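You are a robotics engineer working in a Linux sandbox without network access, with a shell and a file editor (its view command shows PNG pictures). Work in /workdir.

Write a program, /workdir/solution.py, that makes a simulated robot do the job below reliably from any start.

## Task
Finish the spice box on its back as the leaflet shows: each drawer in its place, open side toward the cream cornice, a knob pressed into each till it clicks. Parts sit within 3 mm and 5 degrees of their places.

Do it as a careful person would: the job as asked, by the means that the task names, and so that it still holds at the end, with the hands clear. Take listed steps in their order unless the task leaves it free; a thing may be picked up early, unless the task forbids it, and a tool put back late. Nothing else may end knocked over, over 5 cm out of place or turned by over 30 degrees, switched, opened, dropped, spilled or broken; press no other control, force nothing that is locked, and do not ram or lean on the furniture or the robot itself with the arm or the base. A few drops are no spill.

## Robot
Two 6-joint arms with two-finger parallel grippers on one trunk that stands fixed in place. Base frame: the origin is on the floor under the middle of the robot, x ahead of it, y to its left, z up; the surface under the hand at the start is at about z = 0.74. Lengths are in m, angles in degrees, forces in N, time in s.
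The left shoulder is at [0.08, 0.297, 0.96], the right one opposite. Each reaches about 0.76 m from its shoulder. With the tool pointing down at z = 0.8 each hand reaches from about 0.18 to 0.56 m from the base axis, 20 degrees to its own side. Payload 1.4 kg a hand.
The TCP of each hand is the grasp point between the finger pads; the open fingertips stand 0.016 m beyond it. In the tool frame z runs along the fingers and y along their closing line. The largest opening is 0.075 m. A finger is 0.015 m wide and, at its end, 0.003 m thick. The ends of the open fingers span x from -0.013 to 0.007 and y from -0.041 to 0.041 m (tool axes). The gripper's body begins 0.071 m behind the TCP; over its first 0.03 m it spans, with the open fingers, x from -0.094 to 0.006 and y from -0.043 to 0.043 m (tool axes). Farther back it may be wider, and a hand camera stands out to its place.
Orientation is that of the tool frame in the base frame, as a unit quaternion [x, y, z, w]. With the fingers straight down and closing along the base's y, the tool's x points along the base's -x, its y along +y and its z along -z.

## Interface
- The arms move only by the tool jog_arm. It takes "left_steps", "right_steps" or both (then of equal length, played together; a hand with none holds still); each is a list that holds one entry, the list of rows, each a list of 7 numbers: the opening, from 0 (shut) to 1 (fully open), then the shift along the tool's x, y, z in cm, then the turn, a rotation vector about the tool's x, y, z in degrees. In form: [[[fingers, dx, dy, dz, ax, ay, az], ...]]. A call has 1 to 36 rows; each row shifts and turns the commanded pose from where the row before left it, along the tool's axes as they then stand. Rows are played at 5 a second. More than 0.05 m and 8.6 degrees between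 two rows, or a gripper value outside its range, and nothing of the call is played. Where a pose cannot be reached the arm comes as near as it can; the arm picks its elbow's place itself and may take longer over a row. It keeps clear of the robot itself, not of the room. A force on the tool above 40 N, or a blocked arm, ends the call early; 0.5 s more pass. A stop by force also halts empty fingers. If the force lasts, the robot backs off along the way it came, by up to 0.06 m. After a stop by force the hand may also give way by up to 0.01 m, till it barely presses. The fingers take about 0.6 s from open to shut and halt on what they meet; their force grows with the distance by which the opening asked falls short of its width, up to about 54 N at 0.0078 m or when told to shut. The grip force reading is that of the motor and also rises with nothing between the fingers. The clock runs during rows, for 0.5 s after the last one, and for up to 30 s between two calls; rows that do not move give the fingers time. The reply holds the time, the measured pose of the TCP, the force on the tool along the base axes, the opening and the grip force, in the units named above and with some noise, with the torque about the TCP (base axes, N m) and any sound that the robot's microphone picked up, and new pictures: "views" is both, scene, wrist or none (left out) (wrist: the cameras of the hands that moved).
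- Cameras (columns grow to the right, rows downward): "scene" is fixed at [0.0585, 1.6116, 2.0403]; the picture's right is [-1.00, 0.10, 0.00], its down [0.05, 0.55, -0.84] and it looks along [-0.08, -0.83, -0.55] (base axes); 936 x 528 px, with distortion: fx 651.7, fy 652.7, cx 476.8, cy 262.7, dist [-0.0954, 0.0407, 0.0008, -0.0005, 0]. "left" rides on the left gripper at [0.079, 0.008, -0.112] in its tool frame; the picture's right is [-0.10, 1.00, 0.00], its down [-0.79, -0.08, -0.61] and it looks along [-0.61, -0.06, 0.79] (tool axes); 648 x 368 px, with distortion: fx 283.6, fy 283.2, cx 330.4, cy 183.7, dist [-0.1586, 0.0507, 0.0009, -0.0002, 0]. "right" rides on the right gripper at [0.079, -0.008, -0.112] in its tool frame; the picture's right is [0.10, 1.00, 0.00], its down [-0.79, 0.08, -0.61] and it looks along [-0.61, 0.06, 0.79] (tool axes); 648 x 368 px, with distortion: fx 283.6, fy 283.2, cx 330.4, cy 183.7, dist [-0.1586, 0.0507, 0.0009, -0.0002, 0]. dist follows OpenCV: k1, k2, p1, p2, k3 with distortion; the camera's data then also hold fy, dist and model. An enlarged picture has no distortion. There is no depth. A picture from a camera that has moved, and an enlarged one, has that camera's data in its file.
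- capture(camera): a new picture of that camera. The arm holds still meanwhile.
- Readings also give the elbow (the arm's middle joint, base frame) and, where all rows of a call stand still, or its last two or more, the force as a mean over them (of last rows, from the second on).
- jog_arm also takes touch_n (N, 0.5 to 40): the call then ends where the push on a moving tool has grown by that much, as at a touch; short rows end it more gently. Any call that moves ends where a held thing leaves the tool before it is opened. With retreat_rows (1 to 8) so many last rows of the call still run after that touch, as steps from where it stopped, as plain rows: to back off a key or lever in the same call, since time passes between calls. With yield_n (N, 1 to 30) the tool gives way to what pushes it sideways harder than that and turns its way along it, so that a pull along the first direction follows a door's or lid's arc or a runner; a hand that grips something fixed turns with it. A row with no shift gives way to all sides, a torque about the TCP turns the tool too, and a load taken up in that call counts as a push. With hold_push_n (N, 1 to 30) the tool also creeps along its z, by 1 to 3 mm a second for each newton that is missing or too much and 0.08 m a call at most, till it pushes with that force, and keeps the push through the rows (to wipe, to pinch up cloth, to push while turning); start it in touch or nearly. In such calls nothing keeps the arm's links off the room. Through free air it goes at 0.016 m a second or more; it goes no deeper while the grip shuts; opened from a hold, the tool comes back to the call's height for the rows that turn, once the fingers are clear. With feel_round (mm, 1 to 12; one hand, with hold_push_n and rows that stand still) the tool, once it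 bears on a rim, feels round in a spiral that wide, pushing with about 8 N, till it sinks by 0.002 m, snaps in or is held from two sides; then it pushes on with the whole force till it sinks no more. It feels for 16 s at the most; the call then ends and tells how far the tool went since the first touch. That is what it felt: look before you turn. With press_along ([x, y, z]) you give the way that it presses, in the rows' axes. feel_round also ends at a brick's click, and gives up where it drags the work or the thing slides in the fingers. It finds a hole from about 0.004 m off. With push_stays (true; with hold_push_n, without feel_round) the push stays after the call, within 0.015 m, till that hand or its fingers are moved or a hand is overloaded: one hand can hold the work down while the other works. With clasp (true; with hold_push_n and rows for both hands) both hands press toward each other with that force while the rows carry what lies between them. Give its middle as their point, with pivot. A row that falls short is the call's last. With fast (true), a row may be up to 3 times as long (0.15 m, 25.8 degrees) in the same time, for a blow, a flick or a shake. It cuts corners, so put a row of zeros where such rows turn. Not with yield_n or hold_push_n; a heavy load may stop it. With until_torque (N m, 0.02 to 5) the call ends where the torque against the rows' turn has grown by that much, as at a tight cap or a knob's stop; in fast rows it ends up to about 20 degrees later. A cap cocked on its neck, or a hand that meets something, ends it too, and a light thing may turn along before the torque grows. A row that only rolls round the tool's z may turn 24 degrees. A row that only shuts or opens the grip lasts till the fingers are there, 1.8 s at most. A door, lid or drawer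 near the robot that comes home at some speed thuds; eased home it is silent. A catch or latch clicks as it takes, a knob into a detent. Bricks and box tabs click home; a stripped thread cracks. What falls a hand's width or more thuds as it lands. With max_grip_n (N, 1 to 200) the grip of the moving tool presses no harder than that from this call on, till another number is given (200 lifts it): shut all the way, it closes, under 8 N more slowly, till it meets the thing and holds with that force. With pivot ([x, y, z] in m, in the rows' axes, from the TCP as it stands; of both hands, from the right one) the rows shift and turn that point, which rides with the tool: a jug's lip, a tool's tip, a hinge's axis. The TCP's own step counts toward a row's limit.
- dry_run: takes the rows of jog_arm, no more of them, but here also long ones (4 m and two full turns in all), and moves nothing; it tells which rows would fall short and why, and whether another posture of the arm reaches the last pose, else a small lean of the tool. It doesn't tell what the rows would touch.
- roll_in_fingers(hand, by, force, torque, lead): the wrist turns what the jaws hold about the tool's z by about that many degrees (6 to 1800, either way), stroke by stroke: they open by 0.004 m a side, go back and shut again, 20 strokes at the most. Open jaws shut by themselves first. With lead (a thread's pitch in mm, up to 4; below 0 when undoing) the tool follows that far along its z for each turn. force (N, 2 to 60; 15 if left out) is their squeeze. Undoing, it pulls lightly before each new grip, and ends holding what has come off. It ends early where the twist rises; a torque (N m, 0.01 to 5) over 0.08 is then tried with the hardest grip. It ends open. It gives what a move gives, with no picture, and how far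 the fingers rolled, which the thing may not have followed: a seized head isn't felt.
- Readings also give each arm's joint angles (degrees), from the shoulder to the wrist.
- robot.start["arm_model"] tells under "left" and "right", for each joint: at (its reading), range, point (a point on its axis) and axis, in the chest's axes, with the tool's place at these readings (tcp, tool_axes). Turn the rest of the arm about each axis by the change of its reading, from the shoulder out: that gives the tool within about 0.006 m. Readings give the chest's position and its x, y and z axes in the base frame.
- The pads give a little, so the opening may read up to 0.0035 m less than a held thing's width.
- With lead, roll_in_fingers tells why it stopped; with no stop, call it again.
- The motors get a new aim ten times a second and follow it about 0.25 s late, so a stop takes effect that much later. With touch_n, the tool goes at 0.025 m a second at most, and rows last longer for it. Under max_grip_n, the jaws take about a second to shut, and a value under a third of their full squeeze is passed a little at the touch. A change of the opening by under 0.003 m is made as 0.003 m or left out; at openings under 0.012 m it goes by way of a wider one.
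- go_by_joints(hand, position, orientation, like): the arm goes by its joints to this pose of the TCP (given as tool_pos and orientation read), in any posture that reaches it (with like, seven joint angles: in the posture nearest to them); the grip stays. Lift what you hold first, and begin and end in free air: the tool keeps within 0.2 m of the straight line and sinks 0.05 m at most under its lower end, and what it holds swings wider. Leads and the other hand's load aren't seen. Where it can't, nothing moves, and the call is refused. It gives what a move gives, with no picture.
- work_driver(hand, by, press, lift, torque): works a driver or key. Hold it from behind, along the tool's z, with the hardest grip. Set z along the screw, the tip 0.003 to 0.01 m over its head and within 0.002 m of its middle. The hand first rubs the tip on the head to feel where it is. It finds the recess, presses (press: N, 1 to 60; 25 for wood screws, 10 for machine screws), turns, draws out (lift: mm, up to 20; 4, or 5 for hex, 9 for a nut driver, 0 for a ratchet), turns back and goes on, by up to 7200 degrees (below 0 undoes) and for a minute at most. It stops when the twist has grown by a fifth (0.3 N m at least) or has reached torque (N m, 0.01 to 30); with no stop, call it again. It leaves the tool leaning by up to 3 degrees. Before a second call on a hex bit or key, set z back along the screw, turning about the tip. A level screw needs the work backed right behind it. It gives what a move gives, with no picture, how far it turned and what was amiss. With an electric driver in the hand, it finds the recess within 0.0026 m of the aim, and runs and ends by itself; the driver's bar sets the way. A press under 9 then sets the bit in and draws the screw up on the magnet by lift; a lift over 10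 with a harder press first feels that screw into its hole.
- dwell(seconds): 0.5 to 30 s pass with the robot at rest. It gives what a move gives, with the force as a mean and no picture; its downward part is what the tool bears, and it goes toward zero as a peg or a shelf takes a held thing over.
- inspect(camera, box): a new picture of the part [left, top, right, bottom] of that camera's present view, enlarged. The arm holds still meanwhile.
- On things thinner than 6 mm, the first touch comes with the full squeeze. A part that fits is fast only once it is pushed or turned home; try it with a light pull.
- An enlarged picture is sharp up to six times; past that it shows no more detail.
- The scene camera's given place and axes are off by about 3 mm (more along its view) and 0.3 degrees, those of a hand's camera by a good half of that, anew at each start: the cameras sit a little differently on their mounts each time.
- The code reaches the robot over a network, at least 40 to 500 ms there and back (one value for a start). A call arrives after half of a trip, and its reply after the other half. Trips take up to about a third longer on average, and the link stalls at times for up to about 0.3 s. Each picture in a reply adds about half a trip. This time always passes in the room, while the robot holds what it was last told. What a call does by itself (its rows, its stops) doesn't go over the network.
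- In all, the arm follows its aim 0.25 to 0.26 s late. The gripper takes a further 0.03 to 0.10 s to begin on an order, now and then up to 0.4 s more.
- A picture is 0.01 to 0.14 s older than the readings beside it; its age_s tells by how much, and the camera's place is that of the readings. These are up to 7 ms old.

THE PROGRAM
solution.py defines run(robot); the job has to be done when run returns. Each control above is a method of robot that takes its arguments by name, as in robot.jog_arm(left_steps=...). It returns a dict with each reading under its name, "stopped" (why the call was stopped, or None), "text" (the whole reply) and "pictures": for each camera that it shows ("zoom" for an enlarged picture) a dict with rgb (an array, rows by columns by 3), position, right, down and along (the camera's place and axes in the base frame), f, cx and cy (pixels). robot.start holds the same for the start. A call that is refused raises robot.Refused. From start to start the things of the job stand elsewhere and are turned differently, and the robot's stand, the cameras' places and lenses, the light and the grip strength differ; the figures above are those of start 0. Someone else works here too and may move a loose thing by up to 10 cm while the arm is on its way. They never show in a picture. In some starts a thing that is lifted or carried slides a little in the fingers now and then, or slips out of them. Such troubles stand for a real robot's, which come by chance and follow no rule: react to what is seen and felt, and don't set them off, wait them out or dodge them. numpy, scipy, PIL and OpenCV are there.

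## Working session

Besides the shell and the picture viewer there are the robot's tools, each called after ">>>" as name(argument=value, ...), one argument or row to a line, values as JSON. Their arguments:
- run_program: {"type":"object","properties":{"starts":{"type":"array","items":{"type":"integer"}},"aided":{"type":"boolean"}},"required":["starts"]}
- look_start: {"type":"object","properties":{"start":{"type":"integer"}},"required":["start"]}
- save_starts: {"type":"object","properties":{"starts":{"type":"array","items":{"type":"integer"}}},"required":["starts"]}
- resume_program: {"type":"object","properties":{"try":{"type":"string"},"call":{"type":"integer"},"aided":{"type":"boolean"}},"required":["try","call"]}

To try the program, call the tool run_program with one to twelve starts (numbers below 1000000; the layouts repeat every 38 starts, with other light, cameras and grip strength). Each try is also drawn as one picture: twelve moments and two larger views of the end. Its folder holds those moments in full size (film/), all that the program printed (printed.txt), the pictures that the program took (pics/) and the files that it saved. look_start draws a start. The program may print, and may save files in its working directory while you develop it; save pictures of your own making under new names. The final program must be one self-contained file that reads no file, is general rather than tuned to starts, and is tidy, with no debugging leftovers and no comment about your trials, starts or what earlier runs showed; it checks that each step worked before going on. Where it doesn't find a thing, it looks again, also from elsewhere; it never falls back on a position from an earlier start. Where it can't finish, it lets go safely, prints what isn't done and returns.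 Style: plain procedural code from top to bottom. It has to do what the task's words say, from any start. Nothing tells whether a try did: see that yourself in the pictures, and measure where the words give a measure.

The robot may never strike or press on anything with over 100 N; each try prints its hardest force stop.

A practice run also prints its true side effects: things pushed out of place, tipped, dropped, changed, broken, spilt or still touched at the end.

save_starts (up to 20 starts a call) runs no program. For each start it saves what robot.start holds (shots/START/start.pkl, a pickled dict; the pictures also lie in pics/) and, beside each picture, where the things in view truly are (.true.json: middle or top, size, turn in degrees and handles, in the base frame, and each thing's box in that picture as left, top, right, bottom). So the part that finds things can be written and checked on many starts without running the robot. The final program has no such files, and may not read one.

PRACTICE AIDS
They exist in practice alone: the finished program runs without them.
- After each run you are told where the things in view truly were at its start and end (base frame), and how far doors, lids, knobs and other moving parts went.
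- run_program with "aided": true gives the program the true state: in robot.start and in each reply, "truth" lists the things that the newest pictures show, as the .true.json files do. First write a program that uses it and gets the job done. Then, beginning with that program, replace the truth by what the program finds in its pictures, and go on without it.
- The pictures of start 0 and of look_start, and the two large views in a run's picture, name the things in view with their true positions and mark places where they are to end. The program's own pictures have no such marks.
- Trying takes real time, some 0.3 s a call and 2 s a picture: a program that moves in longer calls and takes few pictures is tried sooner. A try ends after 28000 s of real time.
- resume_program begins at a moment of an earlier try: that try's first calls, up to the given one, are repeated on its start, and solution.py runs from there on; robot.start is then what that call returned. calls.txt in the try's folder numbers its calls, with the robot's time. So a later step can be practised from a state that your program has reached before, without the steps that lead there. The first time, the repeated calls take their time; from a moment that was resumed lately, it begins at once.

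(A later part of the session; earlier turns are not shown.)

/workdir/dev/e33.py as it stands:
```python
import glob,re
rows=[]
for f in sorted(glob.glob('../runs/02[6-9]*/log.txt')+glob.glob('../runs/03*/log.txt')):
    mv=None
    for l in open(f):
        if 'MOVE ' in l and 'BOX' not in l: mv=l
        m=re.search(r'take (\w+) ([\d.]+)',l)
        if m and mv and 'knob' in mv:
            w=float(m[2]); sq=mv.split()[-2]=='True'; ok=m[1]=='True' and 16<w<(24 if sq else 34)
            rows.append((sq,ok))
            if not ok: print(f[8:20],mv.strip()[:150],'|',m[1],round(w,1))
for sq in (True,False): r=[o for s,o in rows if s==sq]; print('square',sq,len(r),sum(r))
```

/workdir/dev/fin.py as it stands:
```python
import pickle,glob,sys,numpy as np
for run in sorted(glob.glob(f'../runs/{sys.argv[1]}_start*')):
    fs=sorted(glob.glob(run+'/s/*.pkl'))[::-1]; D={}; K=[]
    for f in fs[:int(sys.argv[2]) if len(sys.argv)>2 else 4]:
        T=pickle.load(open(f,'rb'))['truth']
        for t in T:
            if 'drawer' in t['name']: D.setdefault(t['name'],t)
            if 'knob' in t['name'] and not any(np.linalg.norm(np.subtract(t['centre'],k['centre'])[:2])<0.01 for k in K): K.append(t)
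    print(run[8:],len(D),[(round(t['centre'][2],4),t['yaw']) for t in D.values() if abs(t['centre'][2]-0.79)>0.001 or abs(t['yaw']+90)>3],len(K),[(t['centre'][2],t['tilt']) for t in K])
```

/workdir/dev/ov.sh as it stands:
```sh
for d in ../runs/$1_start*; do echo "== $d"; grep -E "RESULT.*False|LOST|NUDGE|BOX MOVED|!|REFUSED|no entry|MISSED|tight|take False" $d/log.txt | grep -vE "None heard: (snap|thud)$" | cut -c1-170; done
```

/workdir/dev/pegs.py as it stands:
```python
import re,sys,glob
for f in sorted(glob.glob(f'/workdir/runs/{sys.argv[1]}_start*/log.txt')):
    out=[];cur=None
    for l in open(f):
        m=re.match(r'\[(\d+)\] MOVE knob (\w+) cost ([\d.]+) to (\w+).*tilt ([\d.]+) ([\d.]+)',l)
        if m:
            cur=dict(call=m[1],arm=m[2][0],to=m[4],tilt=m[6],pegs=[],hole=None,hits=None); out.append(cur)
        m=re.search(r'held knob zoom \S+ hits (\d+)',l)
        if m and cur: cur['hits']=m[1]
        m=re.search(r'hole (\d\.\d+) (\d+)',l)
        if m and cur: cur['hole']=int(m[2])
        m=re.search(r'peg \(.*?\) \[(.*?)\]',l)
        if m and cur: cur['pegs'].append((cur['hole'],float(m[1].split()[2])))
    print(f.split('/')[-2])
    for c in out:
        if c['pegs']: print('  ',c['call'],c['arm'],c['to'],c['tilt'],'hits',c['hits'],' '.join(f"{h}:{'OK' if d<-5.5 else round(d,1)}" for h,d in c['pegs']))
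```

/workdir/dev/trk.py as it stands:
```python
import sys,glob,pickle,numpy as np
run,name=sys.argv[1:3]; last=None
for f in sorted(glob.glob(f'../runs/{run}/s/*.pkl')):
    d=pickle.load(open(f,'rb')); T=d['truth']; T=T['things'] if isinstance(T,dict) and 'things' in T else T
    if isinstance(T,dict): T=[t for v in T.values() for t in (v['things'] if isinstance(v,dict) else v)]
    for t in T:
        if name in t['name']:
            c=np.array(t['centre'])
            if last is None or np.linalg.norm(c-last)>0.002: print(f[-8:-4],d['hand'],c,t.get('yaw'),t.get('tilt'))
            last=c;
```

```bash
cd /workdir; awk -F'[][]' '$2>=387 && $2<=470' runs/030_start40/log.txt | grep -v "settle\|anchor\|lean" | cut -c1-200; echo; awk -F'[][]' '$2>=150 && $2<=290' runs/030_start43/log.txt | grep -v "settle\|anchor\|lowered" | cut -c1-200; cd dev; python3 trk.py 030_start43 yellow
```

```text
[387]   in cell share 0.86 76 even 0.00 unlike 0.11 [-0.51  0.65 -0.62]
[387] RESULT cream True 996.8
[387] DUMP d387
[389]   see knob zoom 2.0 hits 64 share 0.91 [ 2.42 -0.52  0.02 -1.46 -0.56  1.21] [ 44.18 414.54 -77.9 ]
[389] NUDGE knob left [ 63.61 414.56 -70.33] [ 13.61 414.56 -70.33] [ 0.19 -0.13 -0.97]
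[400]   see knob zoom 2.0 hits 82 share 0.91 [ 14.71 -11.71   0.42 -16.45   5.53  -0.9 ] [ 20.63 420.09 -76.99]
[402]   see knob zoom 2.8 hits 57 share 0.77 [-0.24  0.15  0.   -0.04 -0.46 -0.05] [ 20.64 419.66 -76.81]
[402] NUDGE knob left [ 40.42 420.92 -69.96] [ -9.58 420.92 -69.96] [ 0.28  0.03 -0.96]
[414]   see knob zoom 1.8 hits 57 share 0.85 [-12.    -2.63   0.32   1.35   0.53  -0.27] [-20.73 420.21 -76.97]
[416]   see knob zoom 2.4 hits 72 share 0.95 [-1.87 -4.81  0.01 -0.84  0.27  0.46] [-19.8  420.48 -77.22]
[416] NUDGE knob left [-40.51 420.54 -70.39] [  9.49 420.54 -70.39] [ 0.61  0.39 -0.69]
[426]   see knob zoom 1.6 hits 115 share 0.85 [  1.39 124.53  -5.88   1.84  -7.6   -5.18] [ 16.91 412.89 -72.79]
[426] MOVE knob left cost 2.22 to blue [ 16.84 412.88 -72.73] [27.5 82.5 14.5] tilt 27.0 52.0 True 1107.0
[428]   see knob zoom 3.0 hits 68 share 0.83 [-0.15 -0.48  0.    0.1   0.85  0.06] [ 16.71 413.72 -72.62]
[436]   take True 19.099999999999998 [ 0.63 -0.12 -0.05 -1.21 -2.93 -0.38]
[440]   held knob zoom 4.2 hits 29 share 0.69 of 7 [ 1.94 -7.76  0.   -0.76  0.12 -1.22]
[440]   hole 1.00 27 [ 0.27  0.5  -0.14]
[446]   held knob zoom 3.9 hits 29 share 0.88 of 7 [-7.74 31.05 -0.    1.6   0.32  2.42]
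[446]   hole 0.81 21 [ 0.36  0.67 -0.27]
[451]   peg (0, 0) [-0.32  0.66  0.96] [-0.6  0.7  7.7]
[454]   held knob zoom 4.7 hits 32 share 0.94 of 1 [-0.   -0.    0.   -0.34  0.12  0.74]
[454]   hole 0.86 30 [ 0.05 -1.2  -0.06]
[459]   held knob zoom 4.7 hits 30 share 0.94 of 1 [-0.   -0.    0.    0.31  0.25 -0.13]
[459]   hole 1.00 33 [-0.25  0.61  0.04]
[461]   peg (-1.8, 0) [1.01 1.36 1.38] [-4.3  2.4  7.1]
[464]   held knob zoom 4.7 hits 31 share 0.94 of 1 [-0.   -0.    0.   -0.2  -0.41 -0.19]
[464]   hole 1.00 35 [ 0.09 -0.36 -0.  ]
[469]   held knob zoom 4.7 hits 31 share 0.94 of 1 [-0.   -0.    0.    0.18  0.12  0.2 ]
[469]   hole 0.80 32 [-0.14  0.12  0.02]

[151]   see green zoom 2.0 hits 98 share 0.71 [ 0.37 -0.17  1.38 -2.81 -0.53 -0.55] [  76.53 -288.23   -6.2 ]
[151]   sides green 0 [ 0.71 -0.7  -0.47 -0.8 ]
[151] MOVE green right cost 1.35 to green [  76.53 -288.23   -6.2 ] [ 27.5 -27.5  25. ] tilt 12.0 12.0 True 375.7
[153]   see green zoom 1.5 hits 77 share 0.66 [ 0.57  0.13 -0.44  2.06  1.6  -2.21] [  75.58 -290.66   -8.41]
[154]   sides green 0 [ 0.71 -0.7  -0.47 -0.86]
[164]   take True 45.1 [-0.06 -0.03  0.08 -0.19  0.03 -1.24]
[168]   held green zoom 1.9 hits 57 share 0.60 of 7 [-0.74  0.28  0.17 -0.51  0.78  2.75]
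[171]   dipped [ 1.99  3.72 -4.88]
[181]   in cell share 0.84 64 even 0.03 unlike 0.05 [-0.04 -1.14  2.28]
[189]   press 5 [-2.29  0.51 -3.54] [-1.  -1.3  4.5]
[190]   press 9 [-2.19  0.53 -4.15] [ 0.9 -0.9  9.3]
[195]   in cell share 0.84 64 even 0.02 unlike 0.06 [ 0.41  0.07 -1.34]
[195] RESULT green True 487.3
[195] DUMP d195
[197]   see yellow zoom 3.1 hits 31 share 0.31 [ -0.64 -15.87   2.66   1.72   0.38  -7.48] [ 65.06 472.4  -61.15]
[197]   LOST yellow
[205]   found yellow 0.76 [ 52.58 447.75 -62.12]
[205]   sides yellow 1 [ 0.    0.   -0.63 -0.83]
[209]   see yellow zoom 2.6 hits 90 share 0.65 [-1.75 -1.97  0.87  2.83  1.19  2.65] [ 71.41 480.42 -64.31]
[209]   sides yellow 0 [ 0.    0.   -0.63 -0.88]
[211]   see yellow zoom 2.1 hits 88 share 0.63 [ 1.   -0.06  0.06 -3.3  -0.55 -2.54] [ 67.39 479.45 -63.59]
[211]   sides yellow 0 [ 0.    0.   -0.63 -0.91]
[213]   see yellow zoom 2.1 hits 87 share 0.63 [-0.76 -0.42 -0.04 -0.95  0.88  1.15] [ 66.96 480.86 -64.51]
[213]   sides yellow 0 [ 0.    0.   -0.63 -0.93]
[215]   see yellow zoom 1.8 hits 80 share 0.58 [ 0.78  0.85  0.22  3.05 -1.37 -1.2 ] [ 69.33 478.62 -63.1 ]
[215]   sides yellow 0 [ 0.    0.   -0.63 -0.94]
[215] MOVE yellow left cost 1.58 to None [ 69.33 478.62 -63.1 ] [-157.28  215.    -53.  ] tilt 2.0 0.0 True 552.6
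[219]   see yellow zoom 1.4 hits 65 share 0.97 [ 2.36  0.94 -0.25 -3.13 -2.7   1.63] [ 67.2  481.47 -60.44]
[220]   sides yellow 0 [ 0.    0.   -0.63 -0.95]
[227]   take True 45.1 [ 0.16  0.19  0.23 -0.15  0.72 -0.77]
[230]   held yellow zoom 1.3 hits 58 share 0.71 of 1 [-0.01 -1.75  0.48 -0.45  0.47 -1.26]
[236]   see yellow zoom 1.3 hits 64 share 0.96 [ 0.54  0.35  0.2   0.92 -0.14 -1.25] [-158.88  217.74  -52.86]
[238]   see yellow zoom 1.9 hits 72 share 0.62 [-0.48  0.03  0.21 -0.99 -0.25 -0.28] [-157.85  217.81  -52.61]
[238]   sides yellow 0 [ 0.71  0.   -0.63 -0.95]
[238] MOVE yellow right cost 2.65 to None [-157.85  217.81  -52.61] [ 100.   -249.23   -6.  ] tilt 37.0 52.0 True 623.6
[242]   see yellow zoom 1.9 hits 14 share 0.12 [-0.39 -4.3   1.26  6.04  0.23 -5.99] [-162.47  224.95  -52.88]
[242]   LOST yellow
[250]   found yellow 0.79 [-139.83  224.62  -53.15]
[250]   sides yellow 1 [ 0.54  0.    0.   -0.84]
[250] MOVE yellow right cost 1.97 to yellow [-148.12  190.61  -52.84] [ 27.5 -82.5  25. ] tilt 49.0 40.0 True 658.2
[254]   see yellow zoom 1.8 hits 82 share 0.76 [-0.53  0.25 -0.05  0.21  1.46 -0.97] [-148.1   191.59  -54.31]
[255]   sides yellow 0 [ 0.54  0.    0.   -0.76]
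[268]   take True 45.1 [ 0.21  0.19 -0.06 -1.89 -0.03 -0.62]
[272]   held yellow zoom 2.5 hits 34 share 0.79 of 1 [-0.02  0.   -0.02  0.48 -0.92 -0.72]
[275]   dipped [ 0.98 -3.44 -5.44]
[285]   in cell share 0.86 65 even 0.01 unlike 0.08 [0.13 0.49 1.36]
[285] RESULT yellow True 762.9
[285] DUMP d285
[285] MOVE purple right cost 1.26 to purple [  -9.98 -210.91   -5.4 ] [-27.5   73.33  16.  ] tilt 13.0 14.0 True 762.9
[287]   see purple zoom 1.5 hits 44 share 0.63 [-2.44  0.42  0.16  0.46  0.59 -0.8 ] [ -10.71 -210.73   -6.2 ]
[288]   sides purple 0 [0.69 0.  ]
0006 left [0.468 0.269 0.763] 15.0 90
0230 left [0.262 0.074 0.853] -31.0 90
0236 left [0.263 0.074 0.772] -59.0 90
0242 right [0.275 0.046 0.772] -54.0 90
0271 right [ 0.443 -0.262  0.875] -89.0 1
0284 right [ 0.442 -0.26   0.79 ] -90.0 0
```

```bash
cd /workdir/dev; python3 lint.py | grep -v "unused local"; (timeout 170 python3 fuzz.py 11 030_start76 0.15 > /tmp/f1.txt 2>&1 & timeout 170 python3 fuzz.py 12 030_start40 0.25 > /tmp/f2.txt 2>&1; wait); tail -n 5 /tmp/f1.txt /tmp/f2.txt
```

```text
unused globals {'run', 'undump'}
long 525 166
==> /tmp/f1.txt <==
  File "/workdir/solution.py", line 1528, in plan_move
    grasps = square_grasps(thing.pose) + rough_grasps(job, thing.pose)
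                                         ~~~~~~~~~~~~^^^^^^^^^^^^^^^^^
TypeError: <lambda>() missing 1 required positional argument: 'c'
seed 11 done 748

==> /tmp/f2.txt <==
  File "/workdir/dev/fuzz.py", line 98, in spot
    pl=S.resting_places(job,shape,f)[0]; p=pl[-1-rng.integers(600)]
                                           ~~^^^^^^^^^^^^^^^^^^^^^^
IndexError: index -533 is out of bounds for axis 0 with size 510
seed 12 done 398
```

```bash
cd /workdir/dev; grep -n "rough_grasps\|integers(600)" fuzz.py
```

```text
98:    pl=S.resting_places(job,shape,f)[0]; p=pl[-1-rng.integers(600)]
112:pm0=S.plan_move; rg=S.rough_grasps; S.rough_grasps=lambda j,f,c:rg(j,f,3000)
```

```bash
cd /workdir/dev; sed -i 's/; rg=S.rough_grasps; S.rough_grasps=lambda j,f,c:rg(j,f,3000)//; s/rng.integers(600)/rng.integers(min(600,len(pl)))/' fuzz.py; (timeout 200 python3 fuzz.py 11 030_start76 0.15 > /tmp/f1.txt 2>&1 & timeout 200 python3 fuzz.py 13 030_start40 0.1 > /tmp/f2.txt 2>&1; wait); tail -n 5 /tmp/f1.txt /tmp/f2.txt; tail -n 3 log.txt | cut -c1-150; grep -c "MOVE knob" log.txt
```

```text
==> /tmp/f1.txt <==
1144 1748.4000000002604 327 MB 146 s cpu
seed 11 done 1144

==> /tmp/f2.txt <==
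865 1295.6000000001575 296 MB 127 s cpu
seed 13 done 865
[70]   trunk 33 6.0 0.9797445649802685 0.3993215755522251
[68]   trunk 32 -10.0 1.35416080519557 0.4612990006506443
[72]   trunk 34 0.0 2.9526531428098677 0.9290416252315044
0
```

>>> run_program(
  starts=[76,114,82,118,83,78],
  aided=true,
)

```text
start 76: the program ran to its end; ended at 2417 s after 932 calls; force stops 0; side effects: none; picture: runs/031_start76/film.png
truly, at the start (base frame, m): blue spice drawer middle [0.513, -0.213, 0.784], turned 69.0 degrees; teal spice drawer middle [0.48, 0.268, 0.784], turned -45.0 degrees; green spice drawer middle [0.368, -0.373, 0.784], turned 26.0 degrees; yellow spice drawer middle [0.573, 0.351, 0.784], turned -43.0 degrees; purple spice drawer middle [0.556, -0.333, 0.784], turned -22.0 degrees; orange spice drawer middle [0.443, 0.402, 0.78], turned -66.0 degrees; cream spice drawer middle [0.362, 0.286, 0.784], turned 87.0 degrees; wooden peg knob middle [0.428, 0.194, 0.758], turned 61.0 degrees; wooden peg knob middle [0.341, -0.087, 0.758], turned -117.0 degrees; wooden peg knob middle [0.373, 0.158, 0.758], turned 23.0 degrees; wooden peg knob middle [0.326, -0.127, 0.758], turned -146.0 degrees; wooden peg knob middle [0.698, -0.023, 0.749], turned -167.0 degrees; wooden peg knob middle [0.556, 0.118, 0.758], turned -82.0 degrees; wooden peg knob middle [0.63, -0.239, 0.758], turned -8.0 degrees; spice box work board middle [0.485, -0.028, 0.75], turned -90.0 degrees; spice box middle [0.528, -0.028, 0.791], turned -90.0 degrees
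truly, at the end (base frame, m): blue spice drawer middle [0.542, 0.054, 0.79], turned -90.0 degrees; teal spice drawer middle [0.543, -0.001, 0.79], turned -90.0 degrees; green spice drawer middle [0.543, -0.055, 0.79], turned -90.0 degrees; yellow spice drawer middle [0.543, -0.11, 0.79], turned -90.0 degrees; purple spice drawer middle [0.488, 0.045, 0.79], turned -90.0 degrees; orange spice drawer middle [0.488, -0.028, 0.79], turned -90.0 degrees; cream spice drawer middle [0.488, -0.101, 0.79], turned -90.0 degrees; wooden peg knob middle [0.543, -0.055, 0.831], turned 136.0 degrees; wooden peg knob middle [0.488, -0.028, 0.831], turned 136.0 degrees; wooden peg knob middle [0.543, -0.001, 0.831], turned 163.0 degrees; wooden peg knob middle [0.488, 0.045, 0.831], turned -152.0 degrees; wooden peg knob middle [0.543, -0.11, 0.831], turned -21.0 degrees; wooden peg knob middle [0.542, 0.054, 0.831], turned 178.0 degrees; wooden peg knob middle [0.488, -0.101, 0.831], turned -61.0 degrees
932 2417.3 430 MB 153 s cpu

start 114: the program ran to its end; ended at 2189 s after 850 calls; force stops 0; side effects: none; picture: runs/031_start114/film.png
truly, at the start (base frame, m): blue spice drawer middle [0.513, -0.213, 0.784], turned 69.0 degrees; teal spice drawer middle [0.48, 0.268, 0.784], turned -45.0 degrees; green spice drawer middle [0.368, -0.373, 0.784], turned 26.0 degrees; yellow spice drawer middle [0.573, 0.351, 0.784], turned -43.0 degrees; purple spice drawer middle [0.556, -0.333, 0.784], turned -22.0 degrees; orange spice drawer middle [0.443, 0.402, 0.78], turned -66.0 degrees; cream spice drawer middle [0.362, 0.286, 0.784], turned 87.0 degrees; wooden peg knob middle [0.428, 0.194, 0.758], turned 61.0 degrees; wooden peg knob middle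 [0.341, -0.087, 0.758], turned -117.0 degrees; wooden peg knob middle [0.373, 0.158, 0.758], turned 23.0 degrees; wooden peg knob middle [0.326, -0.127, 0.758], turned -146.0 degrees; wooden peg knob middle [0.698, -0.023, 0.749], turned -167.0 degrees; wooden peg knob middle [0.556, 0.118, 0.758], turned -82.0 degrees; wooden peg knob middle [0.63, -0.239, 0.758], turned -8.0 degrees; spice box middle [0.528, -0.028, 0.791], turned -90.0 degrees; spice box work board middle [0.485, -0.028, 0.75], turned -90.0 degrees
truly, at the end (base frame, m): blue spice drawer middle [0.542, 0.055, 0.79], turned -90.0 degrees; teal spice drawer middle [0.542, -0.001, 0.79], turned -90.0 degrees; green spice drawer middle [0.542, -0.055, 0.79], turned -90.0 degrees; yellow spice drawer middle [0.542, -0.111, 0.79], turned -90.0 degrees; purple spice drawer middle [0.487, 0.045, 0.79], turned -90.0 degrees; orange spice drawer middle [0.487, -0.029, 0.79], turned -90.0 degrees; cream spice drawer middle [0.487, -0.102, 0.79], turned -90.0 degrees; wooden peg knob middle [0.542, -0.055, 0.831], turned 147.0 degrees; wooden peg knob middle [0.487, -0.029, 0.831], turned -144.0 degrees; wooden peg knob middle [0.487, 0.045, 0.831], turned 81.0 degrees; wooden peg knob middle [0.487, -0.102, 0.831], turned -165.0 degrees; wooden peg knob middle [0.542, -0.111, 0.831], turned 100.0 degrees; wooden peg knob middle [0.542, 0.055, 0.831], turned 178.0 degrees; wooden peg knob middle [0.542, -0.001, 0.831], turned -136.0 degrees
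850 2189.1 426 MB 142 s cpu

start 82: the program ran to its end; ended at 1967 s after 800 calls; force stops 0; side effects: none; picture: runs/031_start82/film.png
truly, at the start (base frame, m): blue spice drawer middle [0.229, -0.531, 0.784], turned 62.0 degrees; teal spice drawer middle [0.207, 0.175, 0.784], turned -2.0 degrees; green spice drawer middle [0.338, -0.427, 0.784], turned -47.0 degrees; yellow spice drawer middle [0.361, 0.028, 0.784], turned -85.0 degrees; purple spice drawer middle [0.422, -0.513, 0.784], turned -120.0 degrees; orange spice drawer middle [0.511, 0.082, 0.782], turned -128.0 degrees; cream spice drawer middle [0.296, 0.182, 0.784], turned 39.0 degrees; wooden peg knob middle [0.414, 0.109, 0.758], turned 170.0 degrees; wooden peg knob middle [0.313, -0.03, 0.758], turned 171.0 degrees; wooden peg knob middle [0.252, 0.08, 0.758], turned -71.0 degrees; wooden peg knob middle [0.248, -0.246, 0.758], turned -144.0 degrees; wooden peg knob middle [0.233, -0.365, 0.758], turned -151.0 degrees; wooden peg knob middle [0.197, 0.019, 0.758], turned 167.0 degrees; wooden peg knob middle [0.324, -0.342, 0.758], turned 25.0 degrees; spice box middle [0.378, -0.178, 0.791], turned -90.0 degrees; spice box work board middle [0.335, -0.178, 0.75], turned -90.0 degrees
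truly, at the end (base frame, m): blue spice drawer middle [0.392, -0.095, 0.79], turned -90.0 degrees; teal spice drawer middle [0.392, -0.151, 0.79], turned -90.0 degrees; green spice drawer middle [0.393, -0.205, 0.79], turned -90.0 degrees; yellow spice drawer middle [0.393, -0.261, 0.79], turned -90.0 degrees; purple spice drawer middle [0.337, -0.105, 0.79], turned -90.0 degrees; orange spice drawer middle [0.337, -0.178, 0.79], turned -90.0 degrees; cream spice drawer middle [0.338, -0.252, 0.79], turned -90.0 degrees; wooden peg knob middle [0.392, -0.095, 0.831], turned 124.0 degrees; wooden peg knob middle [0.393, -0.205, 0.831], turned 110.0 degrees; wooden peg knob middle [0.337, -0.178, 0.831], turned 109.0 degrees; wooden peg knob middle [0.393, -0.261, 0.831], turned -177.0 degrees; wooden peg knob middle [0.337, -0.105, 0.831], turned -137.0 degrees; wooden peg knob middle [0.338, -0.252, 0.831], turned -153.0 degrees; wooden peg knob middle [0.392, -0.151, 0.831], turned -167.0 degrees; spice box middle [0.378, -0.178, 0.791], turned -90.0 degrees; spice box work board middle [0.335, -0.178, 0.75], turned -90.0 degrees
800 1966.4 483 MB 195 s cpu

start 118: the program ran to its end; ended at 2288 s after 853 calls; force stops 0; side effects: none; picture: runs/031_start118/film.png
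truly, at the start (base frame, m): blue spice drawer middle [0.389, -0.541, 0.784], turned -146.0 degrees; teal spice drawer middle [0.462, 0.024, 0.784], turned -155.0 degrees; green spice drawer middle [0.33, -0.438, 0.784], turned 35.0 degrees; yellow spice drawer middle [0.218, 0.201, 0.784], turned 117.0 degrees; purple spice drawer middle [0.419, -0.46, 0.784], turned 162.0 degrees; orange spice drawer middle [0.406, 0.176, 0.784], turned 75.0 degrees; cream spice drawer middle [0.225, 0.067, 0.784], turned -90.0 degrees; wooden peg knob middle [0.31, 0.158, 0.758], turned -136.0 degrees; wooden peg knob middle [0.355, 0.027, 0.758], turned 123.0 degrees; wooden peg knob middle [0.185, -0.349, 0.758], turned -168.0 degrees; wooden peg knob middle [0.265, -0.146, 0.758], turned 93.0 degrees; wooden peg knob middle [0.233, -0.401, 0.758], turned -175.0 degrees; wooden peg knob middle [0.189, -0.298, 0.758], turned 120.0 degrees; spice box middle [0.378, -0.178, 0.791], turned -90.0 degrees; spice box work board middle [0.335, -0.178, 0.75], turned -90.0 degrees; spice box leaflet middle [0.651, -0.133, 0.873], turned -85.0 degrees
truly, at the end (base frame, m): blue spice drawer middle [0.392, -0.095, 0.79], turned -90.0 degrees; teal spice drawer middle [0.392, -0.15, 0.79], turned -90.0 degrees; green spice drawer middle [0.392, -0.205, 0.79], turned -90.0 degrees; yellow spice drawer middle [0.392, -0.26, 0.79], turned -90.0 degrees; purple spice drawer middle [0.337, -0.105, 0.79], turned -90.0 degrees; orange spice drawer middle [0.337, -0.178, 0.79], turned -90.0 degrees; cream spice drawer middle [0.337, -0.252, 0.79], turned -90.0 degrees; wooden peg knob middle [0.392, -0.205, 0.831], turned 111.0 degrees; wooden peg knob middle [0.392, -0.095, 0.831],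 turned 140.0 degrees; wooden peg knob middle [0.392, -0.26, 0.831], turned -88.0 degrees; wooden peg knob middle [0.337, -0.178, 0.831], turned -134.0 degrees; wooden peg knob middle [0.392, -0.15, 0.831], turned 165.0 degrees; wooden peg knob middle [0.337, -0.105, 0.831], turned -141.0 degrees; wooden peg knob middle [0.337, -0.252, 0.831], turned -135.0 degrees
853 2287.7 424 MB 209 s cpu

start 83: the program ran to its end; ended at 2402 s after 890 calls; force stops 0; side effects: none; picture: runs/031_start83/film.png
truly, at the start (base frame, m): blue spice drawer middle [0.529, -0.349, 0.784], turned -175.0 degrees; teal spice drawer middle [0.553, 0.17, 0.784], turned 150.0 degrees; green spice drawer middle [0.471, -0.541, 0.784], turned -78.0 degrees; yellow spice drawer middle [0.408, 0.255, 0.775], turned 179.0 degrees; purple spice drawer middle [0.326, -0.466, 0.784], turned 66.0 degrees; orange spice drawer middle [0.423, 0.119, 0.784], turned -27.0 degrees; cream spice drawer middle [0.29, 0.18, 0.784], turned 97.0 degrees; wooden peg knob middle [0.466, 0.23, 0.752], turned 106.0 degrees; wooden peg knob middle [0.31, 0.066, 0.758], turned 86.0 degrees; wooden peg knob middle [0.524, -0.023, 0.758], turned -68.0 degrees; wooden peg knob middle [0.303, 0.01, 0.758], turned 107.0 degrees; wooden peg knob middle [0.292, -0.06, 0.758], turned 109.0 degrees; wooden peg knob middle [0.291, -0.1, 0.76], turned 155.0 degrees; wooden peg knob middle [0.359, -0.105, 0.758], turned 151.0 degrees; spice box middle [0.478, -0.178, 0.791], turned -90.0 degrees; spice box work board middle [0.435, -0.178, 0.75], turned -90.0 degrees
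truly, at the end (base frame, m): blue spice drawer middle [0.492, -0.095, 0.79], turned -90.0 degrees; teal spice drawer middle [0.491, -0.15, 0.79], turned -90.0 degrees; green spice drawer middle [0.491, -0.206, 0.79], turned -90.0 degrees; yellow spice drawer middle [0.491, -0.26, 0.79], turned -90.0 degrees; purple spice drawer middle [0.436, -0.104, 0.79], turned -90.0 degrees; orange spice drawer middle [0.436, -0.177, 0.79], turned -90.0 degrees; cream spice drawer middle [0.436, -0.251, 0.79], turned -90.0 degrees; wooden peg knob middle [0.492, -0.095, 0.831], turned 124.0 degrees; wooden peg knob middle [0.436, -0.104, 0.831], turned 141.0 degrees; wooden peg knob middle [0.491, -0.15, 0.831], turned 142.0 degrees; wooden peg knob middle [0.491, -0.26, 0.831], turned 171.0 degrees; wooden peg knob middle [0.436, -0.177, 0.831], turned 142.0 degrees; wooden peg knob middle [0.436, -0.251, 0.831], turned -159.0 degrees; wooden peg knob middle [0.491, -0.206, 0.831], turned -159.0 degrees
890 2401.7 433 MB 167 s cpu

start 78: the program ran to its end; ended at 2269 s after 813 calls; force stops 0; side effects: none; picture: runs/031_start78/film.png
truly, at the start (base frame, m): blue spice drawer middle [0.423, -0.378, 0.784], turned 137.0 degrees; teal spice drawer middle [0.526, 0.136, 0.784], turned 100.0 degrees; green spice drawer middle [0.373, -0.261, 0.784], turned -179.0 degrees; yellow spice drawer middle [0.543, 0.274, 0.784], turned -47.0 degrees; purple spice drawer middle [0.307, -0.366, 0.784], turned 2.0 degrees; orange spice drawer middle [0.393, 0.294, 0.784], turned 145.0 degrees; cream spice drawer middle [0.454, 0.405, 0.78], turned 125.0 degrees; wooden peg knob middle [0.508, 0.388, 0.756], turned 56.0 degrees; wooden peg knob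 middle [0.377, -0.208, 0.758], turned 138.0 degrees; wooden peg knob middle [0.293, 0.127, 0.758], turned 106.0 degrees; wooden peg knob middle [0.425, -0.233, 0.758], turned -136.0 degrees; wooden peg knob middle [0.495, -0.192, 0.758], turned -42.0 degrees; wooden peg knob middle [0.481, -0.342, 0.758], turned -100.0 degrees; wooden peg knob middle [0.422, 0.136, 0.758], turned 43.0 degrees; spice box middle [0.478, -0.028, 0.791], turned -90.0 degrees; spice box work board middle [0.435, -0.028, 0.75], turned -90.0 degrees
truly, at the end (base frame, m): blue spice drawer middle [0.489, 0.053, 0.79], turned -90.0 degrees; teal spice drawer middle [0.49, -0.001, 0.79], turned -90.0 degrees; green spice drawer middle [0.49, -0.057, 0.79], turned -90.0 degrees; yellow spice drawer middle [0.489, -0.111, 0.79], turned -90.0 degrees; purple spice drawer middle [0.434, 0.044, 0.79], turned -90.0 degrees; orange spice drawer middle [0.434, -0.029, 0.79], turned -90.0 degrees; cream spice drawer middle [0.434, -0.103, 0.79], turned -90.0 degrees; wooden peg knob middle [0.489, 0.053, 0.831], turned 91.0 degrees; wooden peg knob middle [0.434, -0.029, 0.831], turned -136.0 degrees; wooden peg knob middle [0.434, -0.103, 0.831], turned -143.0 degrees; wooden peg knob middle [0.49, -0.001, 0.831], turned -147.0 degrees; wooden peg knob middle [0.489, -0.111, 0.831], turned -104.0 degrees; wooden peg knob middle [0.49, -0.057, 0.831], turned -147.0 degrees; wooden peg knob middle [0.434, 0.044, 0.831], turned 69.0 degrees
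813 2269.3 421 MB 134 s cpu
```

```bash
cd /workdir/dev; bash ov.sh 031 2>&1 | cut -c1-170 | head -70; python3 fin.py 031 6; python3 e33.py | grep "^031\|^square"; python3 pegs.py 031 | tail -n 8 | cut -c1-200
```

```text
== ../runs/031_start114
[384]   no entry [0.42  inf 1.09 0.22] [-0.34  0.56  4.73]
[458]   take False 27.3 [ 0.8  -1.81 -0.62 -4.39 -1.08 -0.09]
[480]    ! right stopped in row 1 (right hand): the held thing left the tool; the commanded pose is now the measured one stopped in row 1 (right hand): the held thing lef
[608]   tight route 0.019278157353401187 0.015721842646598816
== ../runs/031_start118
[3]    ! right None head pan, tilt: [-22.3, 65.9]
[5]    ! left None head pan, tilt: [-22.3, 65.9]
[7]    ! left None head pan, tilt: [-22.3, 65.9]
[9]    ! left None head pan, tilt: [-22.3, 65.9]
[11]    ! left None head pan, tilt: [-22.3, 65.9]
[13]    ! left None head pan, tilt: [-22.3, 65.9]
[15]    ! left None head pan, tilt: [-22.3, 65.9]
[17]    ! left None head pan, tilt: [-22.3, 65.9]
[19]    ! left None head pan, tilt: [-22.3, 65.9]
[21]    ! left None head pan, tilt: [-22.3, 65.9]
[23]    ! left None head pan, tilt: [-22.3, 65.9]
[25]    ! left None head pan, tilt: [-22.3, 65.9]
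[27]    ! left None head pan, tilt: [-22.3, 65.9]
[29]    ! left None head pan, tilt: [-22.3, 65.9]
[31]    ! left None head pan, tilt: [-22.3, 65.9]
[33]    ! left None head pan, tilt: [-22.3, 65.9]
[35]    ! left None head pan, tilt: [-22.3, 65.9]
[37]    ! left None head pan, tilt: [-22.3, 65.9]
[39]    ! left None head pan, tilt: [-22.3, 65.9]
[41]    ! right None head pan, tilt: [-22.3, 65.9]
[43]    ! right None head pan, tilt: [-22.3, 65.9]
[45]    ! right None head pan, tilt: [-22.3, 65.9]
[47]    ! right None head pan, tilt: [-22.3, 65.9]
[49]    ! right None head pan, tilt: [-22.3, 65.9]
[51]    ! right None head pan, tilt: [-22.3, 65.9]
[53]    ! right None head pan, tilt: [-22.3, 65.9]
[55]    ! right None head pan, tilt: [-22.3, 65.9]
[57]    ! right None head pan, tilt: [-22.3, 65.9]
[59]    ! right None head pan, tilt: [-22.3, 65.9]
[61]    ! right None head pan, tilt: [-22.3, 65.9]
[63]    ! right None head pan, tilt: [-22.3, 65.9]
[65]    ! right None head pan, tilt: [-22.3, 65.9]
[67]    ! right None head pan, tilt: [-22.3, 65.9]
[69]    ! right None head pan, tilt: [-22.3, 65.9]
[71]    ! right None head pan, tilt: [-22.3, 65.9]
[73]    ! right None head pan, tilt: [-22.3, 65.9]
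[75]    ! right None head pan, tilt: [-22.3, 65.9]
[77]    ! right None head pan, tilt: [-22.3, 65.9]
[79]    ! right None head pan, tilt: [-22.3, 65.9]
[81]    ! right None head pan, tilt: [-22.3, 65.9]
[84]    ! right None head pan, tilt: [-22.3, 65.9]
[85]    ! right None head pan, tilt: [-22.3, 65.9]
[86]    ! right None head pan, tilt: [-22.3, 65.9]
[87]    ! right None head pan, tilt: [-22.3, 65.9]
[88]    ! right None head pan, tilt: [-22.3, 65.9]
[89]    ! right None head pan, tilt: [-22.3, 65.9]
[90]    ! right None head pan, tilt: [-22.3, 65.9]
[91]    ! right None head pan, tilt: [-22.3, 65.9]
[92]    ! right None head pan, tilt: [-22.3, 65.9]
[93]    ! right None head pan, tilt: [-22.3, 65.9]
[94]    ! right None head pan, tilt: [-22.3, 65.9]
[95]    ! right stopped in row 10 (right hand): the held thing left the tool; the commanded pose is now the measured one head pan, tilt: [-22.3, 65.9] | stopped in row 10
[97]    ! right None head pan, tilt: [-22.3, 65.9]
[99]    ! right None head pan, tilt: [-22.3, 65.9]
[100]    ! right None head pan, tilt: [-22.3, 65.9]
[101]    ! right None head pan, tilt: [-22.3, 65.9]
[102]    ! right None head pan, tilt: [-22.3, 65.9]
[105]    ! right None head pan, tilt: [-22.3, 65.9]
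[108]    ! right None head pan, tilt: [-22.3, 65.9]
[110]    ! right None head pan, tilt: [-22.3, 65.9]
[113]    ! right None head pan, tilt: [-22.3, 65.9]
[115]    ! right None head pan, tilt: [-22.3, 65.9]
[117]    ! right None head pan, tilt: [-22.3, 65.9]
[119]    ! right None head pan, tilt: [-22.3, 65.9]
031_start114 7 [] 7 [(0.831, 0), (0.831, 0), (0.831, 0), (0.831, 0), (0.831, 0), (0.831, 0), (0.831, 0)]
031_start118 7 [] 7 [(0.831, 0), (0.831, 0), (0.831, 0), (0.831, 0), (0.831, 0), (0.831, 0), (0.831, 0)]
031_start76 7 [] 7 [(0.831, 0), (0.831, 0), (0.831, 0), (0.831, 0), (0.831, 0), (0.831, 0), (0.831, 0)]
031_start78 7 [] 7 [(0.831, 0), (0.831, 0), (0.831, 0), (0.831, 0), (0.831, 0), (0.831, 0), (0.831, 0)]
031_start82 7 [] 7 [(0.831, 0), (0.831, 0), (0.831, 0), (0.831, 0), (0.831, 0), (0.831, 0), (0.831, 0)]
031_start83 7 [] 7 [(0.831, 0), (0.831, 0), (0.831, 0), (0.831, 0), (0.831, 0), (0.831, 0), (0.831, 0)]
031_start114 [444] MOVE knob right cost 4.52 to None [182.95  -3.92 -73.69] [-122.22 -360.    -65.4 ] tilt 51.0 52.0 False 1038.9 | False 27.3
031_start82/ [522] MOVE knob right cost 4.35 to None [-114.35  -59.5   -64.57] [ -66.67 -193.85  -65.4 ] tilt 11.0 9.0 False 1288.5 | False 26.9
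031_start82/ [535] MOVE knob right cost 4.44 to None [-114.14  -59.6   -63.91] [ -38.89 -276.92  -65.4 ] tilt 30.0 30.0 False 1320.1 | False 27.3
031_start82/ [548] MOVE knob right cost 4.86 to None [-113.77  -60.49  -63.67] [-122.22 -360.    -65.4 ] tilt 36.0 36.0 False 1349.9 | False 26.9
031_start82/ [561] MOVE knob right cost 4.96 to None [-114.09  -60.36  -63.83] [ -38.89 -193.85  -65.4 ] tilt 11.0 11.0 False 1379.1 | False 27.3
031_start82/ [575] MOVE knob right cost 5.60 to None [-113.83  -59.05  -63.58] [ -38.89 -221.54  -65.4 ] tilt 12.0 12.0 False 1411.0 | False 27.3
031_start82/ [711] MOVE knob right cost 1.60 to purple [-123.7  -187.63  -65.08] [-27.5   73.33  14.5 ] tilt 30.0 46.0 True 1776.8 | False 27.3
031_start83/ [754] MOVE knob left cost 3.09 to None [-171.83  109.76  -64.92] [-145.51  249.15  -65.4 ] tilt 1.0 1.0 False 2024.0 | False 41.8
square True 384 376
square False 69 52
   373 l teal 45.0 hits 71 49:OK
   420 l blue 40.0 hits 69 55:OK
   482 r green 46.0 hits 70 58:OK
   539 r yellow 46.0 hits 79 51:OK
   576 l purple 50.0 hits 77 77:-2.9 78:-3.3 54:-4.1 76:-2.8 50:-4.4 44:-4.4 44:-4.0
   679 l purple 52.0 hits 63 76:-3.0 46:-4.0 82:-3.3 86:OK
   790 l orange 46.0 hits 78 55:OK
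   852 r cream 46.0 hits 82 85:OK
```

```bash
cd /workdir/dev; grep -l "head pan" ../runs/*/log.txt; bash ov.sh 031 2>&1 | grep -v "None head pan" | cut -c1-150 | tail -n +7 | head -70; awk -F'[][]' '$2>=520 && $2<=600' ../runs/031_start82/log.txt | grep -v "anchor\|lean" | cut -c1-160 | head -50
```

```text
../runs/031_start118/log.txt
[95]    ! right stopped in row 10 (right hand): the held thing left the tool; the commanded pose is now the measured one head pan, tilt: [-22.3, 65.9]
[333]    ! left stopped in row 9 (left hand): the held thing left the tool; the commanded pose is now the measured one head pan, tilt: [-22.3, 65.9] |
[358]   LOST orange
[431]   LOST knob
[643]   tight route 0.029760374110768355 0.0014690307434648275
== ../runs/031_start76
[263]   no entry [0.13  inf 0.63 0.66] [-1.06 -0.55  2.5 ]
[323]   no entry [0.12  inf 1.13 0.6 ] [-9.59  2.65  7.56]
[514]    ! right stopped in row 11 (right hand): the held thing left the tool; the commanded pose is now the measured one stopped in row 11 (right han
[659]   tight route 0.017877966016530994 0.01712203398346901
== ../runs/031_start78
[296]   BOX MOVED [0.   0.   0.02 2.11 1.43 0.  ]
[393] NUDGE knob left [ 64.62 417.38 -69.05] [ 14.62 417.38 -69.05] [ 0.11  0.21 -0.97]
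[403]   LOST knob
== ../runs/031_start82
[533]   take False 26.9 [-0.79  0.79 -0.1  -0.91  1.12 -6.54]
[546]   take False 27.3 [-0.63 -0.46  1.05 -1.89  3.07 -5.4 ]
[559]   take False 26.9 [-0.56 -3.24  3.22 -2.1  -0.64 -1.69]
[573]   take False 27.3 [-0.83  0.67  0.41  0.41  2.3  -6.42]
[589]   take False 27.3 [-1.16  1.23  0.18  0.63  1.39 -5.9 ]
[722]   take False 27.3 [-0.15  0.7  -0.04  1.74 -0.24 -3.58]
== ../runs/031_start83
[493]   BOX MOVED [ 0.    0.   -0.58  1.97 -1.58  0.  ]
[767]   take False 41.8 [-0.32 -0.1  -0.02 -0.19  2.02 -5.29]
[826]   BOX MOVED [ 0.    0.    0.81 -1.5   2.69 -0.  ]
[866]   BOX MOVED [ 0.    0.   -0.19  1.92 -2.07  0.  ]
[522]   see knob zoom 3.2 hits 81 share 1.00 [ 0.11 -0.14  0.   -0.92 -0.58  1.86] [26.58 26.92 16.36]
[522] RESULT knob True 1288.5
[522] DUMP d522
[522] MOVE knob right cost 4.35 to None [-114.35  -59.5   -64.57] [ -66.67 -193.85  -65.4 ] tilt 11.0 9.0 False 1288.5
[524]   see knob zoom 3.3 hits 124 share 0.89 [-0.8  -2.02 -0.    0.53  0.22  0.17] [-114.13  -59.56  -64.02]
[526]   settle 0 [ 0.07  0.25 -0.15 -0.19 -0.63 -1.69]
[533]   settle 6 [ 0.54 -0.96 -0.2   1.5  -0.16 -6.5 ]
[533]   take False 26.9 [-0.79  0.79 -0.1  -0.91  1.12 -6.54]
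[535] MOVE knob right cost 4.44 to None [-114.14  -59.6   -63.91] [ -38.89 -276.92  -65.4 ] tilt 30.0 30.0 False 1320.1
[537]   see knob zoom 2.8 hits 123 share 0.91 [-0.12  0.24  0.    0.41  0.66 -0.61] [-113.77  -60.48  -63.66]
[539]   settle 0 [ 0.05 -0.11  0.27 -0.69  0.07  0.55]
[546]   settle 6 [-0.69 -0.95  0.59  3.21  0.35 -5.71]
[546]   take False 27.3 [-0.63 -0.46  1.05 -1.89  3.07 -5.4 ]
[548] MOVE knob right cost 4.86 to None [-113.77  -60.49  -63.67] [-122.22 -360.    -65.4 ] tilt 36.0 36.0 False 1349.9
[550]   see knob zoom 2.6 hits 115 share 0.91 [-0.13  0.43 -0.   -0.22 -0.35  0.03] [-114.07  -60.28  -63.88]
[552]   settle 0 [ 0.23 -0.01 -0.03  0.49  1.23 -0.89]
[559]   settle 6 [-3.68 -1.3   2.44 -1.13 -0.74 -3.  ]
[559]   take False 26.9 [-0.56 -3.24  3.22 -2.1  -0.64 -1.69]
[561] MOVE knob right cost 4.96 to None [-114.09  -60.36  -63.83] [ -38.89 -193.85  -65.4 ] tilt 11.0 11.0 False 1379.1
[563]   see knob zoom 3.2 hits 122 share 0.88 [ 0.33 -0.37  0.   -0.18 -0.23  1.35] [-113.82  -59.01  -63.67]
[566]   settle 1 [ 0.25 -0.41  0.09  1.2  -0.35  0.46]
[573]   settle 6 [ 0.41 -1.04  0.28  3.13  0.99 -6.01]
[573]   take False 27.3 [-0.83  0.67  0.41  0.41  2.3  -6.42]
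[575] MOVE knob right cost 5.60 to None [-113.83  -59.05  -63.58] [ -38.89 -221.54  -65.4 ] tilt 12.0 12.0 False 1411.0
[577]   see knob zoom 3.2 hits 120 share 0.85 [ 0.05  0.19  0.   -0.36 -0.4   0.53] [-113.99  -58.35  -63.8 ]
[582]   settle 3 [ 0.43 -0.8  -0.06  1.27  0.82  1.54]
[589]   settle 6 [ 0.87 -1.46  0.02  2.39  1.39 -5.45]
[589]   take False 27.3 [-1.16  1.23  0.18  0.63  1.39 -5.9 ]
[591] MOVE knob right cost 5.40 to None [-114.    -58.36  -63.79] [-150.   -304.62  -65.4 ] tilt 15.0 15.0 False 1444.6
[593]   see knob zoom 4.1 hits 108 share 0.84 [-0.17  0.    0.   -0.22  1.94 -1.64] [-112.72  -60.48  -64.39]
[595]   settle 0 [ 0.07 -0.35 -0.18  0.79 -0.76  0.76]
```

```bash
cd /workdir/dev; python3 pegs.py 031 | grep -n "start\|:-[0-9].*:-[0-9].*:-[0-9]" | cut -c1-200; for r in ../runs/031_*; do n=$(grep -c "peg (" $r/log.txt); echo $r $n; done; awk -F'[][]' '$2>=560 && $2<=700' ../runs/031_start83/log.txt | grep -v "anchor\|lean" | cut -c1-170 | head -80
```

```text
1:031_start114
9:031_start118
11:   502 l blue 46.0 hits 75 68:-2.5 63:-1.6 41:-3.3 53:OK
17:031_start76
20:   645 l blue 57.0 hits 75 43:-0.7 68:-1.9 58:-2.0 69:OK
25:031_start78
27:   452 r yellow 12.0 hits 30 40:-4.1 37:-2.1 47:-0.5 42:-1.0 43:-1.0 40:-0.7 36:-0.7
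34:031_start82
42:031_start83
47:   576 l purple 50.0 hits 77 77:-2.9 78:-3.3 54:-4.1 76:-2.8 50:-4.4 44:-4.4 44:-4.0
48:   679 l purple 52.0 hits 63 76:-3.0 46:-4.0 82:-3.3 86:OK
../runs/031_start114 7
../runs/031_start118 11
../runs/031_start76 11
../runs/031_start78 14
../runs/031_start82 9
../runs/031_start83 17
[560]   peg (0, 0) [-2.8   0.17 -9.17] [-1.1  0.   4.1]
[566]   see knob zoom 3.9 hits 73 share 1.00 [ 0.15  0.1  -0.   -1.21 -0.85  2.01] [ 26.29 -83.35  16.51]
[570]   settle 0 [-0.01 -0.27 -0.23 -0.49 -0.81 -2.17]
[572]    ! right None heard: snap
[572]   press 16 [ 0.87  0.63 -4.59] [-4.3  0.  18.9]
[576]   see knob zoom 3.5 hits 79 share 0.96 [-0.15  0.27 -0.   -1.28 -1.07  2.02] [ 26.22 -83.57  16.52]
[576] RESULT knob True 1549.4
[576] DUMP d576
[576] MOVE knob left cost 1.31 to purple [-156.12  237.21  -65.17] [-27.5   73.33  14.5 ] tilt 24.0 50.0 True 1549.4
[580]   see knob zoom 3.0 hits 115 share 0.85 [ 0.4  -0.65  0.    1.03  0.71 -1.1 ] [-155.86  238.69  -64.46]
[582]   settle 0 [ 0.8   0.04 -0.17 -0.3   1.6  -1.88]
[588]   settle 5 [ 0.27 -0.2  -0.18  0.    0.32 -0.99]
[589]   take True 19.2 [ 0.07 -0.32 -0.13  0.25  0.03 -1.2 ]
[593]   held knob zoom 3.7 hits 65 share 0.79 of 1 [-0.17 -0.99 -0.   -0.92 -0.48  1.92]
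[593]   hole 0.84 75 [-0.09 -0.32  0.64]
[597]   settle 4 [-1.16 -0.71  0.13 -0.53  0.29 -1.48]
[598]   held knob zoom 3.8 hits 69 share 0.84 of 1 [ 0.13 -0.29  0.    0.28 -0.09 -0.5 ]
[598]   hole 0.84 77 [-0.11 -0.09  0.04]
[598]   settle 0 [-1.25 -0.96  0.13 -0.47 -0.04 -0.95]
[600]   peg (0, 0) [-0.27  0.6  -2.89] [-1.6  2.1  6.2]
[603]   held knob zoom 3.8 hits 66 share 0.80 of 1 [ 0.03 -0.08  0.    0.24 -0.13 -0.1 ]
[603]   hole 0.84 76 [-0.15 -0.51  1.18]
[607]   settle 4 [-0.12 -0.41 -0.07  0.87 -1.14 -0.12]
[608]   held knob zoom 3.8 hits 69 share 0.84 of 1 [-0.07  0.14  0.   -0.28  0.33  0.57]
[608]   hole 0.83 78 [-0.27  0.09 -0.91]
[609]   settle 1 [-0.16 -0.35 -0.07  0.43 -0.53 -2.03]
[611]   peg (-1.8, 0) [ 1.07 -1.05 -3.3 ] [-4.2  3.8  5.1]
[614]   held knob zoom 3.8 hits 69 share 0.84 of 1 [ 0.11 -0.08 -0.    0.22 -0.23 -0.36]
[614]   hole 0.84 76 [ 0.19 -0.4   1.66]
[615]   settle 1 [-0.58 -0.68  0.04 -0.62  0.17 -0.11]
[616]   held knob zoom 3.8 hits 66 share 0.80 of 1 [-0.11 -0.2   0.   -0.32 -0.01 -0.01]
[616]   hole 0.52 54 [-2.87 -2.21 -0.13]
[617]   settle 1 [-0.82 -0.75  0.03 -0.69  0.13 -0.67]
[619]   peg (1.8, 0) [-1.46  2.3  -4.1 ] [-1.6  1.4  5.5]
[624]   held knob zoom 3.7 hits 61 share 0.75 of 1 [ 0.21  0.4  -0.    0.33 -0.2   0.03]
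[624]   hole 0.84 76 [-0.19 -0.38  0.67]
[628]   settle 4 [ 0.26 -0.12 -0.02  0.45 -0.44 -2.66]
[629]   held knob zoom 3.8 hits 66 share 0.80 of 1 [-0.07 -0.23  0.   -0.15  0.38 -0.11]
[629]   hole 0.84 76 [-0.37 -0.25 -0.16]
[630]   settle 1 [ 0.04 -0.24 -0.03  0.41 -0.55 -2.14]
[632]   peg (0, 0) [-0.38  0.37 -2.76] [-2.9  2.4  6.2]
[635]   held knob zoom 3.8 hits 67 share 0.83 of 1 [ 0.11  0.54 -0.    0.59 -0.33  0.23]
[635]   hole 0.82 83 [ 0.66 -0.09  1.87]
[639]   settle 4 [ 0.38  0.07  0.07  0.15 -0.68 -0.03]
[640]   held knob zoom 3.8 hits 66 share 0.80 of 1 [-0.07 -0.3  -0.   -0.46  0.28 -0.22]
[640]   hole 0.48 50 [-3.67 -2.88 -0.29]
[640]   settle 0 [ 0.13 -0.06  0.07  0.08 -0.21  0.19]
[642]   peg (0, -1.8) [-2.11 -0.73 -4.42] [-2.3  3.2  4.9]
[645]   held knob zoom 3.8 hits 67 share 0.82 of 1 [-0.4  -0.32 -0.   -0.1   0.24  0.01]
[645]   hole 0.83 74 [-0.16 -0.05 -0.18]
[649]   settle 4 [-0.65 -0.22 -0.27  0.3  -0.07 -2.23]
[650]   held knob zoom 3.8 hits 69 share 0.84 of 1 [ 0.42  0.33 -0.   -0.   -0.45  0.21]
[650]   hole 0.47 44 [-2.12 -1.67  0.08]
[652]   settle 2 [-0.13 -0.31  0.01 -0.14 -0.05 -1.75]
[654]   peg (0, 1.8) [ 0.52  1.59 -4.43] [-1.9  1.3  5.6]
[657]   held knob zoom 3.7 hits 61 share 0.75 of 1 [-0.29 -0.31  0.    0.27 -0.07 -0.64]
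[657]   hole 0.83 73 [ 2.41  1.89 -0.13]
[662]   settle 4 [-0.25  0.06  0.18  0.26  0.06 -2.29]
[663]   held knob zoom 3.8 hits 62 share 0.76 of 1 [ 0.41  0.4  -0.   -0.4   0.06  0.63]
[663]   hole 0.49 44 [-2.29 -1.81 -0.  ]
[666]   settle 3 [ 0.25 -0.05  0.4  -0.26 -0.28 -1.21]
[668]   peg (-3.4, 0) [ 1.56 -1.36 -4.05] [-2.3  2.8  6.1]
[673]   held knob zoom 2.9 hits 77 share 0.96 of 1 [-0.02 -0.79 -0.    0.04  0.02 -0.38]
[674]   settle 0 [-0.14 -0.33  0.07  1.01 -0.44 -1.47]
[674]   settle 0 [-0.14 -0.33  0.07  1.01 -0.44 -1.47]
[679]   see knob zoom 2.0 hits 107 share 0.80 [ 0.41  0.62  0.01  1.85 -0.28  1.05] [-119.57  305.82  -63.35]
[679] MOVE knob left cost 1.30 to purple [-119.58  305.88  -62.8 ] [-27.5   73.33  14.5 ] tilt 24.0 52.0 True 1830.9
[681]   see knob zoom 3.0 hits 114 share 0.84 [ 0.06  0.32  0.   -1.04 -0.06 -0.24] [-119.53  305.92  -63.86]
[683]   settle 0 [-0.14  0.1   0.11  1.44  0.11 -0.86]
[686]   settle 2 [-0.01  0.18  0.25  0.36  0.57 -0.28]
[687]   take True 19.2 [-0.2  -0.14  0.19  0.17 -0.68 -0.46]
[691]   held knob zoom 3.7 hits 69 share 0.83 of 1 [ 0.08  0.06 -0.   -0.57 -0.33  0.82]
[691]   hole 0.82 73 [-0.27 -0.42  0.6 ]
[695]   settle 4 [-0.49 -0.54  0.19  1.04  0.76 -2.65]
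[696]   held knob zoom 3.8 hits 66 share 0.80 of 1 [-0.22 -0.46  0.    0.61  0.15 -1.07]
[696]   hole 0.83 76 [ 0.08 -0.23  0.89]
[699]   settle 3 [-0.75 -0.49  0.12  0.47  0.28 -0.07]
```

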